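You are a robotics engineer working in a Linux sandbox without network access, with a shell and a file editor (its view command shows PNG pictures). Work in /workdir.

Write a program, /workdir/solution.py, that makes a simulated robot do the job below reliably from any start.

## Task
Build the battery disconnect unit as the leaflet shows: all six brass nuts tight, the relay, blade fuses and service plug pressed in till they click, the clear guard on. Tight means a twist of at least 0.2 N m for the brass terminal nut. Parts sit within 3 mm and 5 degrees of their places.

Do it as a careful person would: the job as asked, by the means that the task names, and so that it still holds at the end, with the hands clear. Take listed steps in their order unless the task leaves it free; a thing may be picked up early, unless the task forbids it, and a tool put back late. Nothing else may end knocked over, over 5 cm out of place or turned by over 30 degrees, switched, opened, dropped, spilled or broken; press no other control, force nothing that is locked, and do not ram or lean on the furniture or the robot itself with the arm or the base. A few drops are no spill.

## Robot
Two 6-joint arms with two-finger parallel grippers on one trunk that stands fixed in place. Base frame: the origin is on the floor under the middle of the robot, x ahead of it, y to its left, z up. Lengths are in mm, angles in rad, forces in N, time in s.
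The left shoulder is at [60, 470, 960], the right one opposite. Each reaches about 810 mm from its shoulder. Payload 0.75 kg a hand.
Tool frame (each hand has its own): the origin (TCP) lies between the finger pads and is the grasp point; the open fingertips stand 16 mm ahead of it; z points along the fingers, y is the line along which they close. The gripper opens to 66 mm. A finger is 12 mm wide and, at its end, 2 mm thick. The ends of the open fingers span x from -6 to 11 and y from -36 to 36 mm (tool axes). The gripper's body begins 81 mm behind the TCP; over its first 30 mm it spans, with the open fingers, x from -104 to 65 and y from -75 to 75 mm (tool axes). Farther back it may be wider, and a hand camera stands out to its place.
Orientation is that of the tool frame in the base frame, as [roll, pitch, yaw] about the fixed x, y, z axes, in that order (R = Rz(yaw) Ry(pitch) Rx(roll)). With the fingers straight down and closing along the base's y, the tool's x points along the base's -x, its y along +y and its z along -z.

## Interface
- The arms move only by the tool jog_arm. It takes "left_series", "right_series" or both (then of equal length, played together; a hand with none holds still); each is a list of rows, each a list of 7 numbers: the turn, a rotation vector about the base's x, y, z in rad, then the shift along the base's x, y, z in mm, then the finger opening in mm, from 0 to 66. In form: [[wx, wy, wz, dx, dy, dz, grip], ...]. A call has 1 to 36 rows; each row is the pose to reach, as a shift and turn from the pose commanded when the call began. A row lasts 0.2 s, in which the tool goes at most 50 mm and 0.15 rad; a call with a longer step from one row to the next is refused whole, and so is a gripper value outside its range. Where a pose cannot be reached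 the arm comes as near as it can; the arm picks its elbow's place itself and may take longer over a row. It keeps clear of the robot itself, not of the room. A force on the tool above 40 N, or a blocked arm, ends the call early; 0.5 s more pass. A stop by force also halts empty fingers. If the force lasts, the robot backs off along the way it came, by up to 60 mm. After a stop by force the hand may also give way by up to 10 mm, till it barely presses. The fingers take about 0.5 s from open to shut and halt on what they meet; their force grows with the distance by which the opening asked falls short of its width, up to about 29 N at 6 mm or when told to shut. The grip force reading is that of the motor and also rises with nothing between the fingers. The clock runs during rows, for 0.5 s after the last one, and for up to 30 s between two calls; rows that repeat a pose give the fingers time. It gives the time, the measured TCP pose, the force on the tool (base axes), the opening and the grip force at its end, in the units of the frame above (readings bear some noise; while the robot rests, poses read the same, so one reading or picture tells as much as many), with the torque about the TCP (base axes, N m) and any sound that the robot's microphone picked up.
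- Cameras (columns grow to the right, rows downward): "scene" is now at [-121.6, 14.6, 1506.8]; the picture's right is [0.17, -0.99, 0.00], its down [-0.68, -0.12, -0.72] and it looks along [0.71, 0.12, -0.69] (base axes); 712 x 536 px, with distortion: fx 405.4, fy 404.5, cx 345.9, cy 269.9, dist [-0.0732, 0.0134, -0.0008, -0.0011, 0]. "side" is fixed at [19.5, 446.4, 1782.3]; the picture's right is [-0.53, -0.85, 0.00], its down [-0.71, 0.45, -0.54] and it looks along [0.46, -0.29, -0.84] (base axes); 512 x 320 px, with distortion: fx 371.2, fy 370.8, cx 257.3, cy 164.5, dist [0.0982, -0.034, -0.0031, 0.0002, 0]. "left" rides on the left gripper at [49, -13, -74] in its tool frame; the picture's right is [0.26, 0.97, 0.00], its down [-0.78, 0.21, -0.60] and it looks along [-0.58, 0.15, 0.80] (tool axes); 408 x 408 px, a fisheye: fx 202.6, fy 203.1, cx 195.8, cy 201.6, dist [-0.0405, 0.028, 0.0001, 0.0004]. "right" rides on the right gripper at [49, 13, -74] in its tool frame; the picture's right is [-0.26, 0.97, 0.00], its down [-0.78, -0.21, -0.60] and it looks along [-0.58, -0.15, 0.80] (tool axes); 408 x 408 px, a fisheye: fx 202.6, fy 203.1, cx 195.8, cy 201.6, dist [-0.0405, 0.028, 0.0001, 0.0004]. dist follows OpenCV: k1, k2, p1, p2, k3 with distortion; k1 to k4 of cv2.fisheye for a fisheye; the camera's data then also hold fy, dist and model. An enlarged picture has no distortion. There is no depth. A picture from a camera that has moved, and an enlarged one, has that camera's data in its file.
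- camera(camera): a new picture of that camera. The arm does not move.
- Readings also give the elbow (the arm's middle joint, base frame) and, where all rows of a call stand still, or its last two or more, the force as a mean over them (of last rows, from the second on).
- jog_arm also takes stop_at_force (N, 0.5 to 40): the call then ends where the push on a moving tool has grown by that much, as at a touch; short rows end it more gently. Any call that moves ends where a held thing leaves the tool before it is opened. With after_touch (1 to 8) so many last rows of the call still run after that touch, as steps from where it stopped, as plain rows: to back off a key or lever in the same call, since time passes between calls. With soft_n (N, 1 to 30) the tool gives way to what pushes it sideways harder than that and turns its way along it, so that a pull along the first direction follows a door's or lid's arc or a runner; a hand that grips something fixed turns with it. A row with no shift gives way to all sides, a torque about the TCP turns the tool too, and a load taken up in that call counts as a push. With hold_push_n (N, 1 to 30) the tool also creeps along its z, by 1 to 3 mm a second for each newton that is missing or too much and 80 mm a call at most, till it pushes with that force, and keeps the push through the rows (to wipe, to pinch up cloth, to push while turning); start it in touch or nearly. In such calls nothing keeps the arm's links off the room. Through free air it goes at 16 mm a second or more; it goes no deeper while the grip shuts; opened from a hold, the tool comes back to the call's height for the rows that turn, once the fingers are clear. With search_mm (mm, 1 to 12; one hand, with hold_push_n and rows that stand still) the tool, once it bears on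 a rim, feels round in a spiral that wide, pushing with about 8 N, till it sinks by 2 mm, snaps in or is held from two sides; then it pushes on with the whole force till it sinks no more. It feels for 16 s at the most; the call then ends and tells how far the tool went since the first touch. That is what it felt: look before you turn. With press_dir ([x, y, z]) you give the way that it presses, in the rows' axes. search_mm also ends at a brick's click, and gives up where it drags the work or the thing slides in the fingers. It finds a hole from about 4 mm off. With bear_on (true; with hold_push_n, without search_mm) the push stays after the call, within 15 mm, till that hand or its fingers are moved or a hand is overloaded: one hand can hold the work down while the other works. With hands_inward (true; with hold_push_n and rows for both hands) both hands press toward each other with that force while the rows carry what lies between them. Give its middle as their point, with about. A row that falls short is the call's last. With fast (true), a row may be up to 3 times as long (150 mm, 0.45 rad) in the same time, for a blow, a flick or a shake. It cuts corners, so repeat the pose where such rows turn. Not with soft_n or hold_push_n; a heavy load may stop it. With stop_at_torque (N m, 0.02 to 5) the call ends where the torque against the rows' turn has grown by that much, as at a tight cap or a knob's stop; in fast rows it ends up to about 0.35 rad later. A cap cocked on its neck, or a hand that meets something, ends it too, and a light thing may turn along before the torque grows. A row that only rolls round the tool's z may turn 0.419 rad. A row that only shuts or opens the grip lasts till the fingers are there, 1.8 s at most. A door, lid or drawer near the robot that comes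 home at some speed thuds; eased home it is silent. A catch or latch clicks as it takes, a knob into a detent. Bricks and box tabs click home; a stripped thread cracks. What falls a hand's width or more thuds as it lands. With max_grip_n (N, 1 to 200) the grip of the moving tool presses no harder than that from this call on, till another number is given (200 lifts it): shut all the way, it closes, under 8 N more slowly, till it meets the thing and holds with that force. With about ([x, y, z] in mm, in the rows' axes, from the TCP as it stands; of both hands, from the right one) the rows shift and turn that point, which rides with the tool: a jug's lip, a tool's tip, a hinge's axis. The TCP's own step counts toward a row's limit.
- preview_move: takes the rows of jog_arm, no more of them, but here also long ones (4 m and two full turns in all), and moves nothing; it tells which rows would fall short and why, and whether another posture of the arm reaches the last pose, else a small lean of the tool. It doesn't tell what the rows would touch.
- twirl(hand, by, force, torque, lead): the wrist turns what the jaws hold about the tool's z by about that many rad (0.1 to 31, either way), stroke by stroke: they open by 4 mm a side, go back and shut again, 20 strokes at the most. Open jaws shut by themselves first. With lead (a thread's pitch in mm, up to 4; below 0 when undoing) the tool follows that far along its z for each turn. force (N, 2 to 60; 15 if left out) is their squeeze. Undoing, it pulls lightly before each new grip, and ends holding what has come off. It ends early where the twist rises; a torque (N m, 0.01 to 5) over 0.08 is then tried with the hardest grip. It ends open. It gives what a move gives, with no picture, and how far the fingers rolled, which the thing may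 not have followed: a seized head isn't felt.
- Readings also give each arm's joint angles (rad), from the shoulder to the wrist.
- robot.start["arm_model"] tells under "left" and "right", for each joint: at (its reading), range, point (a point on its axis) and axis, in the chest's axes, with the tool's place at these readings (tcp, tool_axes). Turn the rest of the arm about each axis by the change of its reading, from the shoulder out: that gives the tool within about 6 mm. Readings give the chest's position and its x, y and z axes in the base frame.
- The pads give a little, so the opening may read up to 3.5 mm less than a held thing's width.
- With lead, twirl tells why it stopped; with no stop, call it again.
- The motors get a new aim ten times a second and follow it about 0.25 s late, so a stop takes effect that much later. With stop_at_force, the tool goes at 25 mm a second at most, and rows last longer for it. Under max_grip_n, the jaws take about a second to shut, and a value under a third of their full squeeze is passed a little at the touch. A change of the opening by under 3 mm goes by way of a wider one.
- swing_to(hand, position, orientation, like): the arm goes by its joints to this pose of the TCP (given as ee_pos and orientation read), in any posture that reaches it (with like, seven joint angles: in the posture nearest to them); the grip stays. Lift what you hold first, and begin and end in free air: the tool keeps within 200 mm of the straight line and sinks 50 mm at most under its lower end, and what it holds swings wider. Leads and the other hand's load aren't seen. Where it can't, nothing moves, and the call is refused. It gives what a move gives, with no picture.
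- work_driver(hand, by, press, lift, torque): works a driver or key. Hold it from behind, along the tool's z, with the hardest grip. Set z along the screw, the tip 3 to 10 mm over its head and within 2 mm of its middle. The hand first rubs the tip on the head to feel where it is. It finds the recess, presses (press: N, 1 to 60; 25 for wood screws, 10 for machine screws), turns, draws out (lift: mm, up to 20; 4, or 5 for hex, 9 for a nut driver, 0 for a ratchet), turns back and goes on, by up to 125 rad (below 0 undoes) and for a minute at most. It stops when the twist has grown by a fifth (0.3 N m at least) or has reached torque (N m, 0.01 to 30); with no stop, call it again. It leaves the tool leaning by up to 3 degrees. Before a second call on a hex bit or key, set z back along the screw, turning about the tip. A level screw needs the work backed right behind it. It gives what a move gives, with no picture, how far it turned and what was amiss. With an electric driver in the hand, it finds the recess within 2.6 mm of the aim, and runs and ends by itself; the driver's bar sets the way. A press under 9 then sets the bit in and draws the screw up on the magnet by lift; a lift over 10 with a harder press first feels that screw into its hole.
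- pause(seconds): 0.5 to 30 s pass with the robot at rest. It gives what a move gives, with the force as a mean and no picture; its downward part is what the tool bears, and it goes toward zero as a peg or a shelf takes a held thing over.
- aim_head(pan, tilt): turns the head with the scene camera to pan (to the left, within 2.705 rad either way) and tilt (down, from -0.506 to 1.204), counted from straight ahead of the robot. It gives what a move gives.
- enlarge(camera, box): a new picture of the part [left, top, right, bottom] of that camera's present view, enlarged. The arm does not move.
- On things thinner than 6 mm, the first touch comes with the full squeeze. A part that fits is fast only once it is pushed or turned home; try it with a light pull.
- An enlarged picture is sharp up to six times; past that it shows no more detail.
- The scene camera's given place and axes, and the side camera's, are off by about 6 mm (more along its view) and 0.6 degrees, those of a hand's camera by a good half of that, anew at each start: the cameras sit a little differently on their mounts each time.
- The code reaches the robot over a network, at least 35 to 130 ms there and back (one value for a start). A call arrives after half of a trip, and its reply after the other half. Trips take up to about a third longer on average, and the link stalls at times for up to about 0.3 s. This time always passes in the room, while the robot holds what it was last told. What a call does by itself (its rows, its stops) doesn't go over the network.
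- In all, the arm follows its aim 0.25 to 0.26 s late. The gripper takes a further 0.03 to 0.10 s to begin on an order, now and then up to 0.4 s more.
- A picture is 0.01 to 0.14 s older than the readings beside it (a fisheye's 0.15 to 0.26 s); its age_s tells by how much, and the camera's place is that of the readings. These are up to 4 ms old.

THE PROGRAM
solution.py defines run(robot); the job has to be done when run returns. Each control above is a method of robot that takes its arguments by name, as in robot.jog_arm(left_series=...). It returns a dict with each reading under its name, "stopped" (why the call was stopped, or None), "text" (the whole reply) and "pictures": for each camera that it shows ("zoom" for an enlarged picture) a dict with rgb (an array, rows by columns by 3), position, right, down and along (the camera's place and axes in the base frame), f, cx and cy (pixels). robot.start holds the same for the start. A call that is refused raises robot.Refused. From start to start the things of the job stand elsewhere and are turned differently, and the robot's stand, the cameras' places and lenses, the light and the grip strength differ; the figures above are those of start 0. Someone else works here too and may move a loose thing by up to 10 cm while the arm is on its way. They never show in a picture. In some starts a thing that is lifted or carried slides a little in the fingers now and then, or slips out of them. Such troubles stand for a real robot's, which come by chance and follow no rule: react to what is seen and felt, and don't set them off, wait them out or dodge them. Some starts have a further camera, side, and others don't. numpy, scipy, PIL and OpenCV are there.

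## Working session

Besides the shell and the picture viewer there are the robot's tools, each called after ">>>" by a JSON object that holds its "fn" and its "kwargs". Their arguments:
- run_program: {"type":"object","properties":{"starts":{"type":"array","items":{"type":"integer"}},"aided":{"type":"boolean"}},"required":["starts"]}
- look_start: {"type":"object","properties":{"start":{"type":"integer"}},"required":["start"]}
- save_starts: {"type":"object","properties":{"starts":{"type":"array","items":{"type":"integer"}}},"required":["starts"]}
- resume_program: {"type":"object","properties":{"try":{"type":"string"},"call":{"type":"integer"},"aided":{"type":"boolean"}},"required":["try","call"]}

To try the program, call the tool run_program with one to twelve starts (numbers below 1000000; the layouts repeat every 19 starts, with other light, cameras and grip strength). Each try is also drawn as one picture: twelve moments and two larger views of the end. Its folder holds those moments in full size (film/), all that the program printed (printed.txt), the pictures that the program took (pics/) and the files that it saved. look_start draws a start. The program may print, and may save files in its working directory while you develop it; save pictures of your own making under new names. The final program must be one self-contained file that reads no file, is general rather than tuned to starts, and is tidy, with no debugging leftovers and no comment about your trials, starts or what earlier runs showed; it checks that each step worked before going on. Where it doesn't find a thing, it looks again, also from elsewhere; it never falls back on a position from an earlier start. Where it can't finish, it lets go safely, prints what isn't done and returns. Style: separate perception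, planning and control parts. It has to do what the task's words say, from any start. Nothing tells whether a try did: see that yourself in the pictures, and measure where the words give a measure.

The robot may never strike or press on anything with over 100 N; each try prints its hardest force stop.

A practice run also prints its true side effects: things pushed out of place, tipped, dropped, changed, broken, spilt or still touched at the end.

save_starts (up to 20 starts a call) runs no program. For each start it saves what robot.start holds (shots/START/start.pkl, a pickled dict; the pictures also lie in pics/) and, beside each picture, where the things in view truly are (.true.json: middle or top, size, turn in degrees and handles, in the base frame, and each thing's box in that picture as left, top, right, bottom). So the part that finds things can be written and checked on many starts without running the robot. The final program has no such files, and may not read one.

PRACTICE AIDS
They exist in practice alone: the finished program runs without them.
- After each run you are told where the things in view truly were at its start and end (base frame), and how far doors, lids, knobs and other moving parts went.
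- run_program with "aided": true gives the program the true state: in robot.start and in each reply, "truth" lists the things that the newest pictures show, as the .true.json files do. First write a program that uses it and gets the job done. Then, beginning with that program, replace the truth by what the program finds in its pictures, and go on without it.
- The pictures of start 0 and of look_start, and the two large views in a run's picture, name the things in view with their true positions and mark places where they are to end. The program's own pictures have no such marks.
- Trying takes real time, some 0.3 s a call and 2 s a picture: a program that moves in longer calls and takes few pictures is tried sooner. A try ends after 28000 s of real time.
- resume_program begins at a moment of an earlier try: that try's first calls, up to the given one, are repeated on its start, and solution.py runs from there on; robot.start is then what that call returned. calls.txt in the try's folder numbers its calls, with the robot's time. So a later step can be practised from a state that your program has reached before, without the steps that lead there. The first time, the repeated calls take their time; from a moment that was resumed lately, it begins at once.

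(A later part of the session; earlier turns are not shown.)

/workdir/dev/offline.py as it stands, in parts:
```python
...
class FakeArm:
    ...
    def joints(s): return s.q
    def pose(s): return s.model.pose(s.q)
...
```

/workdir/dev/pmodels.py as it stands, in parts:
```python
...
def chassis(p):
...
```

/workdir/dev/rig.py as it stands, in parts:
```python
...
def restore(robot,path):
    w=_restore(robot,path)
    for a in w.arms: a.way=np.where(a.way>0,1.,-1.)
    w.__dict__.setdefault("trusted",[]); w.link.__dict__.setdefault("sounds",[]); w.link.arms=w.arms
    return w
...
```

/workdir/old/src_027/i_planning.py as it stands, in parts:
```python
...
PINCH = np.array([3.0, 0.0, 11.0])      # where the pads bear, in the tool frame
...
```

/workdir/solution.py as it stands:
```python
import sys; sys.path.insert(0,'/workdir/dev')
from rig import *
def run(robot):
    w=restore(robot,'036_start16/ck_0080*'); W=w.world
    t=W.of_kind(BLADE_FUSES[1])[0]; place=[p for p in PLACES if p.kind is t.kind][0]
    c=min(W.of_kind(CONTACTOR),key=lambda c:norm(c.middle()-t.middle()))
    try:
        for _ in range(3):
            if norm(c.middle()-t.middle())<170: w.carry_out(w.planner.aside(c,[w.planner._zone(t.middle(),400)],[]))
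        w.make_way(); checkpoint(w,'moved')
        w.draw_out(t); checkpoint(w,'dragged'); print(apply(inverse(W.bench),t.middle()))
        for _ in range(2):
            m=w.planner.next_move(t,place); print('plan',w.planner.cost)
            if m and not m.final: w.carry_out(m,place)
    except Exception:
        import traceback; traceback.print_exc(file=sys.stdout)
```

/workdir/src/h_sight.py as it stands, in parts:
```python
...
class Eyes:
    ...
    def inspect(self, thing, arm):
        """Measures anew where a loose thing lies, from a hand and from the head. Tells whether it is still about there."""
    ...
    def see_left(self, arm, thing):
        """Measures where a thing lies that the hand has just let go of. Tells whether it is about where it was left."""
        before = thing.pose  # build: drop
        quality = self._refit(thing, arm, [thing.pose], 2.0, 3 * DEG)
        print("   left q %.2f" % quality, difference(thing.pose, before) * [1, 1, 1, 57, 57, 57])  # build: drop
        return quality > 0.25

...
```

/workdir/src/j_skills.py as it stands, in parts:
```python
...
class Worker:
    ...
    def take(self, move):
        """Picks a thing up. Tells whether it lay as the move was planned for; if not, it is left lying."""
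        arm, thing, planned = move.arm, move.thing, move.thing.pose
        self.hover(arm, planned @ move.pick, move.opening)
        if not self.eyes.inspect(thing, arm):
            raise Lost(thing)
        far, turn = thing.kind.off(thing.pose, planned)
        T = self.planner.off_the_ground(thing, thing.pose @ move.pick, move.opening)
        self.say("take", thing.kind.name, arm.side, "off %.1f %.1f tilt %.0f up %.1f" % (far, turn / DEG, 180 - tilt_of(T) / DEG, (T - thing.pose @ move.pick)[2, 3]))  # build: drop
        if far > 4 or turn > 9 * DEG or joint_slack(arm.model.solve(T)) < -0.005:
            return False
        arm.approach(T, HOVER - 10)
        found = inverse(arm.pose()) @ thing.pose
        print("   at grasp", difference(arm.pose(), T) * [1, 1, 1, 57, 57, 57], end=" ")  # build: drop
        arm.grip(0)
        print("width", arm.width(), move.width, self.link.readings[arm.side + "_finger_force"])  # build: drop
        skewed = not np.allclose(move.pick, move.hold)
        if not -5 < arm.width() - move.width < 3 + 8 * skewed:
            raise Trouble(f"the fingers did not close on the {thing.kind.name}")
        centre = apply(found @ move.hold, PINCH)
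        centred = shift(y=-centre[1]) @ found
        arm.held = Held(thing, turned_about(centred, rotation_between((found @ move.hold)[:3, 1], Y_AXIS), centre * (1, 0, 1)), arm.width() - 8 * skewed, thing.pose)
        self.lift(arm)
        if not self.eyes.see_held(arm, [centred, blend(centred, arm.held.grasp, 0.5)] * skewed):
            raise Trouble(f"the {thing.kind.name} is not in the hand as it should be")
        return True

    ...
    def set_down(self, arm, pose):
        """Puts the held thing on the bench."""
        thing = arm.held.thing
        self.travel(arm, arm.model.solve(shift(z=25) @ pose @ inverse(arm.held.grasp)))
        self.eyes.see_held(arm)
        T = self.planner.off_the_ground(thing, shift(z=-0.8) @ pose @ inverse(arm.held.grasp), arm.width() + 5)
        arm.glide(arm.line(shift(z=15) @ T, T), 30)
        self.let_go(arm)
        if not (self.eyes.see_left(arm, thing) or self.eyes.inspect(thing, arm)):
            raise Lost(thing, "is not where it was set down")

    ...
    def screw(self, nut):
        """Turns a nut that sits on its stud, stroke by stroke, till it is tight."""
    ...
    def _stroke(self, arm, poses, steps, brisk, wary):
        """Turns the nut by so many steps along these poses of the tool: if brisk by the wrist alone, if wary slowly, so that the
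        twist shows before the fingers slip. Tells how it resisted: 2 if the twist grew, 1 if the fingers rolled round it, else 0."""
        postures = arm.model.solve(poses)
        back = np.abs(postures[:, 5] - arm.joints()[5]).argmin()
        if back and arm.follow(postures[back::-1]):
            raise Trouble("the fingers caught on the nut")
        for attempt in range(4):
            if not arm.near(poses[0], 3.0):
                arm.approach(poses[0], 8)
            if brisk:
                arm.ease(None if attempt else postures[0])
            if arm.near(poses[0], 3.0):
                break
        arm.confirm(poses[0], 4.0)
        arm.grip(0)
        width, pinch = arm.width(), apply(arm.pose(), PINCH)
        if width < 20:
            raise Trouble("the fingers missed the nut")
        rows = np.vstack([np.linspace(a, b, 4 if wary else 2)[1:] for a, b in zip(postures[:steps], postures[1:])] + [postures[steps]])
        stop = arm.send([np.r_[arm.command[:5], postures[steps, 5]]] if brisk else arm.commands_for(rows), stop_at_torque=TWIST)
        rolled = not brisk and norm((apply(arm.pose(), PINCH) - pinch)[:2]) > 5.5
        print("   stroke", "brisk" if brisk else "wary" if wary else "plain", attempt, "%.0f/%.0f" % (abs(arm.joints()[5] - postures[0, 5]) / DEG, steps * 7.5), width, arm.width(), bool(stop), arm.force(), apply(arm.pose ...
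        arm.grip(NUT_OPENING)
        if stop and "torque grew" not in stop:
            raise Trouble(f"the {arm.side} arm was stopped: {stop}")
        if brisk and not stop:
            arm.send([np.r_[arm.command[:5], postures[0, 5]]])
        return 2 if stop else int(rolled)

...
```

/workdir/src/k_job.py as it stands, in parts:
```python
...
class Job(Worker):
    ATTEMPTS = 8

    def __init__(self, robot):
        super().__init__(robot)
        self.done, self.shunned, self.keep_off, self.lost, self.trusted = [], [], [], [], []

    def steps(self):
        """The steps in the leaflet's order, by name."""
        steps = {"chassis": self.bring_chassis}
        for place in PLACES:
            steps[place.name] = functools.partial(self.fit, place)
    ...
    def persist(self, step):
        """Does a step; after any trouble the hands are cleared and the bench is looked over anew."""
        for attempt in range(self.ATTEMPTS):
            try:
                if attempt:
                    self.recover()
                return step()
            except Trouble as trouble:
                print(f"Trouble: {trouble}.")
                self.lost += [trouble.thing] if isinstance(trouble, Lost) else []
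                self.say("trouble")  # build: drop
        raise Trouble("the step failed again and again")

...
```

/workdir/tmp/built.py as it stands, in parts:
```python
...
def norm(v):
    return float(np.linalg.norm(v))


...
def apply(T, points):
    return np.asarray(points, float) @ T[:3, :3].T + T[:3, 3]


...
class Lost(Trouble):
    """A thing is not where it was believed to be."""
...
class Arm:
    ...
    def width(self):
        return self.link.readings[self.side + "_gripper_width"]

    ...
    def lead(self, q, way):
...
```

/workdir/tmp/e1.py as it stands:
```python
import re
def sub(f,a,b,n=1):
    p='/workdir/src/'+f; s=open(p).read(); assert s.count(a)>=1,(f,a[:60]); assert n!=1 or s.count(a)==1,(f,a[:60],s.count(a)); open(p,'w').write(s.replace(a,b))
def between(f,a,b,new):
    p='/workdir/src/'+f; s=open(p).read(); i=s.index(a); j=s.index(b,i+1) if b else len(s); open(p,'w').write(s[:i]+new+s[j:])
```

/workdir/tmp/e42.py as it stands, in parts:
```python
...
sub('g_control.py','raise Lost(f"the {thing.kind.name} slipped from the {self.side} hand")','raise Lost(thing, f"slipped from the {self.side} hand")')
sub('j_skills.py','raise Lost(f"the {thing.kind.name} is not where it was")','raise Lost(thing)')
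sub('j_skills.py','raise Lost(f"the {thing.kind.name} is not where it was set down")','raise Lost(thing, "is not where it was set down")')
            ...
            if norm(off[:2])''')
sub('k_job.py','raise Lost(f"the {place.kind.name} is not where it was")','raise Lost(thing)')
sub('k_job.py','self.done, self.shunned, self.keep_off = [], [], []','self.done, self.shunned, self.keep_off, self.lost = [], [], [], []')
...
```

View /workdir/tmp/a.png

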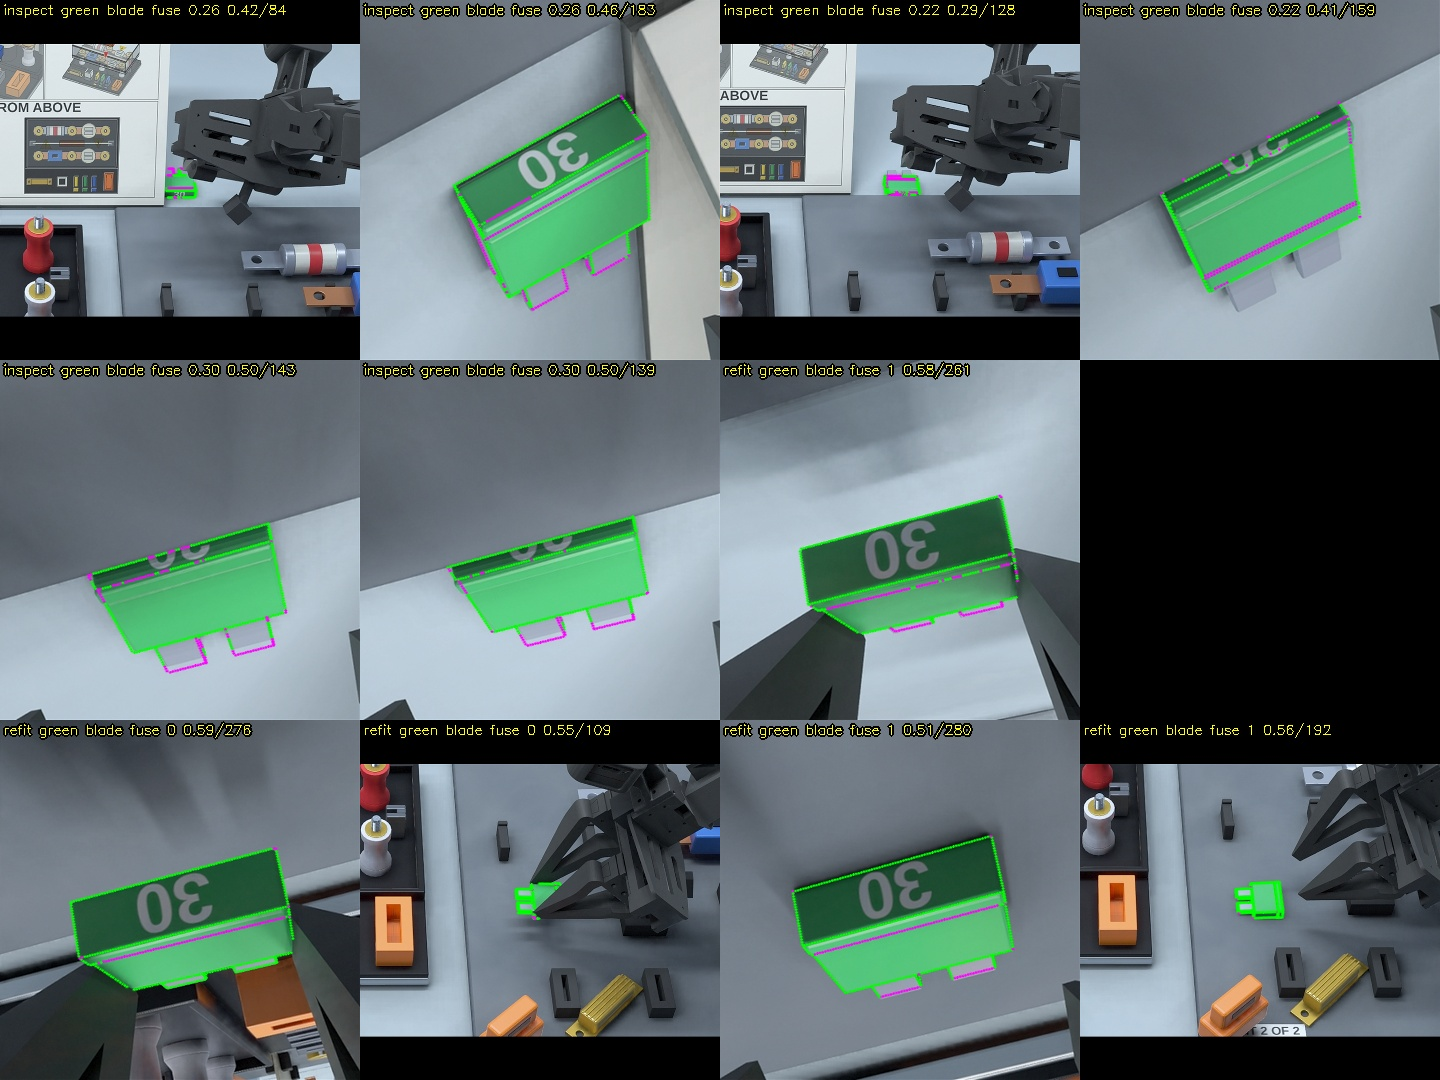

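```bash
cd /workdir; cat > tmp/ed.py <<'E'
from e1 import *
sub('j_skills.py','''            if not self.eyes.inspect(thing, arm):
                raise Lost(thing, "did not follow''','''            if not (self.eyes.see_left(arm, thing) or self.eyes.inspect(thing, arm)):
                raise Lost(thing, "did not follow''')
sub('k_job.py','''    ATTEMPTS = 8
''','''    ATTEMPTS = 8
    PATIENCE = 1500     # a step that has taken so long (s) is not begun anew
''')
sub('k_job.py','''        for attempt in range(self.ATTEMPTS):
            try:
''','''        began = self.link.readings["clock"]
        for attempt in range(self.ATTEMPTS):
            if self.link.readings["clock"] - began > self.PATIENCE:
                break
            try:
''')
E
cd tmp; python3 ed.py; cd ..; cat > tmp/tm.py <<'E'
from offline import *
import rig
for ck,name in (('047_start117/ck_0308*','back left nut'),('047_start114/ck_*_back_middle_nut.pkl','back middle nut')):
    w=restore(None,ck); W=w.world; nut=[t for t in W.things if t.place and t.place.name==name][0]
    Q={a.side:a.joints() for a in w.arms}; turned=[0.]
    Arm.joints=lambda s:Q[s.side]
    Arm.width=lambda s:max(s.opening,25.5)
    def send(s,commands,opening=None,**o):
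        s.opening=s.opening if opening is None else opening
        c=np.array(commands[-1]); q=c-s.lead(c,s.way if len(commands)>1 else 0) if norm(c-s.command)>1e-9 else Q[s.side]; stop=None
        if 'stop_at_torque' in o:
            d=abs(q[5]-Q[s.side][5])/2/math.pi; turned[0]+=d
            if turned[0]>6.4: stop='the torque grew'
        Q[s.side]=q; s.command=c; return stop
    Arm.send=send; Arm.confirm=lambda *a:None; Arm.near=lambda *a:True
    w.eyes.see_left=lambda a,t:True
    w.screw(nut); print(turned,nut.place.name,nut.pose[:3,3]-(W.chassis.pose@nut.place.pose)[:3,3])
E
./py tmp/tm.py 2>&1 | cut -c1-150 | tail -40; python3 dev/build.py; python3 -m pyflakes solution.py 2>&1 | head; wc -l solution.py; grep -n "build:\|rig\b\|print(" solution.py; ./py tmp/p1.py 9 13 2>&1 | tail -8
```

```text
[308 509s c1 f0] strokes left 46 tilt 0 [-0.42  0.37  8.2 ]
   stroke brisk 0 337/338 25.5 25.5 False [ 13.  -13.7  -3.5] [ 0.88  0.77 -0.  ]
   stroke brisk 0 337/338 25.5 25.5 False [ 13.  -13.7  -3.5] [ 0.88  0.77 -0.  ]
   stroke brisk 0 337/338 25.5 25.5 False [ 13.  -13.7  -3.5] [ 0.88  0.77 -0.  ]
   stroke brisk 0 337/338 25.5 25.5 False [ 13.  -13.7  -3.5] [ 0.88  0.77 -0.  ]
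   stroke brisk 0 338/338 25.5 25.5 False [ 13.  -13.7  -3.5] [ 0.88  0.77 -0.  ]
   stroke brisk 0 172/172 25.5 25.5 False [ 13.  -13.7  -3.5] [-3.33  4.98  0.  ]
   stroke plain 0 255/255 25.5 25.5 False [ 13.  -13.7  -3.5] [-1.49  2.59 -0.47]
   stroke plain 0 255/255 25.5 25.5 True [ 13.  -13.7  -3.5] [ 0. -0.  0.]
   stroke wary 0 45/45 25.5 25.5 True [ 13.  -13.7  -3.5] [-0.01  0.01 -0.18]
[308 509s c1 f0] screwed 6.7 turns 4 True [-0.42  0.37  0.  ]
[np.float64(6.706963918875128)] back left nut [0. 0. 0.]
[598 1096s c1 f0] strokes left 7 tilt 31 [0.05 0.32 7.15]
   stroke plain 0 56/45 25.5 25.5 False [ 20.5 -12.3  -5.3] [ 15.9    4.28 -27.35]
   stroke wary 0 56/45 25.5 25.5 False [ 20.5 -12.3  -5.3] [-0.01  0.01  0.1 ]
   stroke plain 0 57/45 25.5 25.5 True [ 20.5 -12.3  -5.3] [-0.01  0.01  0.09]
   stroke wary 0 57/45 25.5 25.5 True [ 20.5 -12.3  -5.3] [-0.01  0.01  0.09]
[598 1096s c1 f0] screwed 5.2 turns 4 True [0.05 0.32 0.  ]
[np.float64(6.601102197153967)] back middle nut [0. 0. 0.]
never used: []
suspect: []
/workdir/solution.py 2929 lines, longest 172
python3.13: No module named pyflakes
2928 solution.py
2751:            print(f"Giving up: {trouble}.")
2754:        print("Not done: " + ", ".join(left) + "." if left else "The disconnect unit is built.")
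2780:                print(f"Trouble: {trouble}.")
9 26s moves 28 tow 1.35|baco 13:R37>52 2:R30>30|baminu 1:L30>30 l8@24|rela 13:R53>52(q0.77) 1:R23>22
13 17s moves 22 tow 1.39
```

```bash
cd /workdir; cat > tmp/ed.py <<'E'
from e1 import *
sub('j_skills.py','''        width, pinch = arm.width(), apply(arm.pose(), PINCH)
        if width < 20:''','''        width, pinch = arm.width(), apply(poses[0], PINCH)  # build: drop
        if arm.width() < 20:''')
sub('j_skills.py','norm((apply(arm.pose(), PINCH) - pinch)[:2]) > 5.5','norm((apply(arm.pose(), PINCH) - apply(poses[0], PINCH))[:2]) > 4.5')
E
cd tmp; python3 ed.py; cd ..; ./py tmp/tm.py 2>&1 | grep -c screwed; python3 dev/build.py; python3 -c "import ast;ast.parse(open('solution.py').read())"; cp solution.py old/solution_049.py; rm -rf old/src_049; cp -r src old/src_049; sed -n '/^class Worker/,$p' solution.py | sed -n '95,135p;215,285p'
```

```text
2
never used: []
suspect: []
/workdir/solution.py 2928 lines, longest 172
        if not self.eyes.see_held(arm, [centred, blend(centred, arm.held.grasp, 0.5)] * skewed):
            raise Trouble(f"the {thing.kind.name} is not in the hand as it should be")
        return True

    def lift(self, arm):
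        """Lifts the thing just taken. If the shoulder can't do that so far out, the thing is first drawn nearer along the ground."""
        for _ in range(4):
            T = arm.pose()
            if shoulder_load(arm.joints(), arm.held.thing.kind.weight) < SURE_LIFT:
                break
            arm.follow(arm.paced(arm.line(shift(z=14) @ T), 12))
            if (arm.pose() - T)[2, 3] > 9:
                break
            arm.follow(arm.paced(arm.line(shift(*20 * unit((arm.chain.shoulder - T[:3, 3]) * (1, 1, 0)) + 4 * UP) @ T), 6))
        self.back_off(arm, upward=True)

    def let_go(self, arm):
        arm.held = None
        arm.grip(arm.width() + 9)
        self.back_off(arm)

    def set_down(self, arm, pose):
        """Puts the held thing on the bench."""
        thing = arm.held.thing
        self.travel(arm, arm.model.solve(shift(z=25) @ pose @ inverse(arm.held.grasp)))
        self.eyes.see_held(arm)
        T = self.planner.off_the_ground(thing, shift(z=-0.8) @ pose @ inverse(arm.held.grasp), arm.width() + 5)
        arm.glide(arm.line(shift(z=15) @ T, T), 30)
        self.let_go(arm)
        if not (self.eyes.see_left(arm, thing) or self.eyes.inspect(thing, arm)):
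            raise Lost(thing, "is not where it was set down")

    def draw_out(self, thing):
        """Measures from near a thing that seems to offer no hold. If it truly has none, the shut fingertips bear on it and slide it free."""
        drag = self.planner.drag(thing)
        if not self.eyes.inspect(thing, self.hover(drag.arm, drag.tool, 30) if drag else self.look_from_near(thing.middle())):
            raise Lost(thing)
        drag = self.planner.drag(thing)
        if drag:
            arm = self.hover(drag.arm, drag.tool, 0)
            arm.approach(shift(z=4) @ drag.tool, HOVER - 10)
            seen = self.eyes.see_left(arm, thing)
            off, lean = apply(inverse(chassis) @ thing.pose, pinch) - apply(goal, pinch), tilt_of(inverse(chassis @ goal) @ thing.pose)
            if not seen:
                raise Lost(thing, "is not where it was left")
            if place.kind is NUT and off[2] < -1.5:
                thing.pose = NUT.look_alikes(thing.pose)[0]
                raise Trouble(f"the {place.name} is upside down")
            if norm(off[:2]) > 3.0 or off[2] > (place.depth - 0.3 if place.kind is NUT else 2.6) or lean > 5 * DEG:
                raise Trouble(f"the {place.name} does not sit in its place")
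        thing.place = place

    def screw(self, nut):
        """Turns a nut that sits on its stud, stroke by stroke, till it is tight."""
        end = (self.world.chassis.pose @ nut.place.pose)[:3, 3]
        arm, poses = self.planner.strokes(nut, end)
        self.make_way(arm)
        self.travel(arm, arm.model.solve(backed(shift(*nut.pose[:3, 3]) @ poses[0], 32)), NUT_OPENING)
        if not self.eyes.see_left(arm, nut):
            nut.place = None
            raise Lost(nut, "is no longer on its stud")
        centre, upright = nut.pose[:3, 3].copy(), poses[0, 2, 2] < -0.999
        turns, firmness, drop = 0.0, 0, PITCH * STROKE_STEP / 360
        while firmness < 3 and turns < 1.4 * USUAL_TURNS:
            free, wary = int((centre[2] - end[2] - 1.7) / drop), firmness > 0 or turns > 1.2 * USUAL_TURNS
            brisk = upright and free > 8 and not wary
            steps = min(len(poses), free if brisk else 7 if wary else MOST_ROWS - 1) - 1
            resistance = self._stroke(arm, shift(*centre) @ poses @ shift(PINCH[0] * brisk), steps, brisk, wary)
            firmness = firmness + resistance if resistance else 0
            turns += steps * STROKE_STEP / 360
            centre[2] = max(centre[2] - drop * steps, end[2])
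            nut.pose = make_pose(nut.pose[:3, :3], centre)
        self.back_off(arm)
        nut.pose = make_pose(nut.pose[:3, :3], np.r_[centre[:2], end[2]])
        seen, name = self.eyes.see_left(arm, nut), nut.place.name
        height = nut.pose[2, 3] - end[2]
        if height < nut.place.depth - 2:
            nut.pose = make_pose(nut.pose[:3, :3], end + height * UP)
        else:
            nut.place = None
        if firmness < 3 or not seen or height > 2.5:
            raise Trouble(f"the {name} did not get tight")

    def _stroke(self, arm, poses, steps, brisk, wary):
        """Turns the nut by so many steps along these poses of the tool: if brisk by the wrist alone, if wary slowly, so that the
        twist shows before the fingers slip. Tells how it resisted: 2 if the twist grew, 1 if the fingers rolled round it, else 0."""
        postures = arm.model.solve(poses)
        back = np.abs(postures[:, 5] - arm.joints()[5]).argmin()
        if back and arm.follow(postures[back::-1]):
            raise Trouble("the fingers caught on the nut")
        for attempt in range(4):
            if not arm.near(poses[0], 3.0):
                arm.approach(poses[0], 8)
            if brisk:
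                arm.ease(None if attempt else postures[0])
            if arm.near(poses[0], 3.0):
                break
        arm.confirm(poses[0], 4.0)
        arm.grip(0)
        if arm.width() < 20:
            raise Trouble("the fingers missed the nut")
        rows = np.vstack([np.linspace(a, b, 4 if wary else 2)[1:] for a, b in zip(postures[:steps], postures[1:])] + [postures[steps]])
        stop = arm.send([np.r_[arm.command[:5], postures[steps, 5]]] if brisk else arm.commands_for(rows), stop_at_torque=TWIST)
        rolled = not brisk and norm((apply(arm.pose(), PINCH) - apply(poses[0], PINCH))[:2]) > 4.5
        arm.grip(NUT_OPENING)
        if stop and "torque grew" not in stop:
            raise Trouble(f"the {arm.side} arm was stopped: {stop}")
        if brisk and not stop:
            arm.send([np.r_[arm.command[:5], postures[0, 5]]])
        return 2 if stop else int(rolled)

    def tow(self, goal):
```

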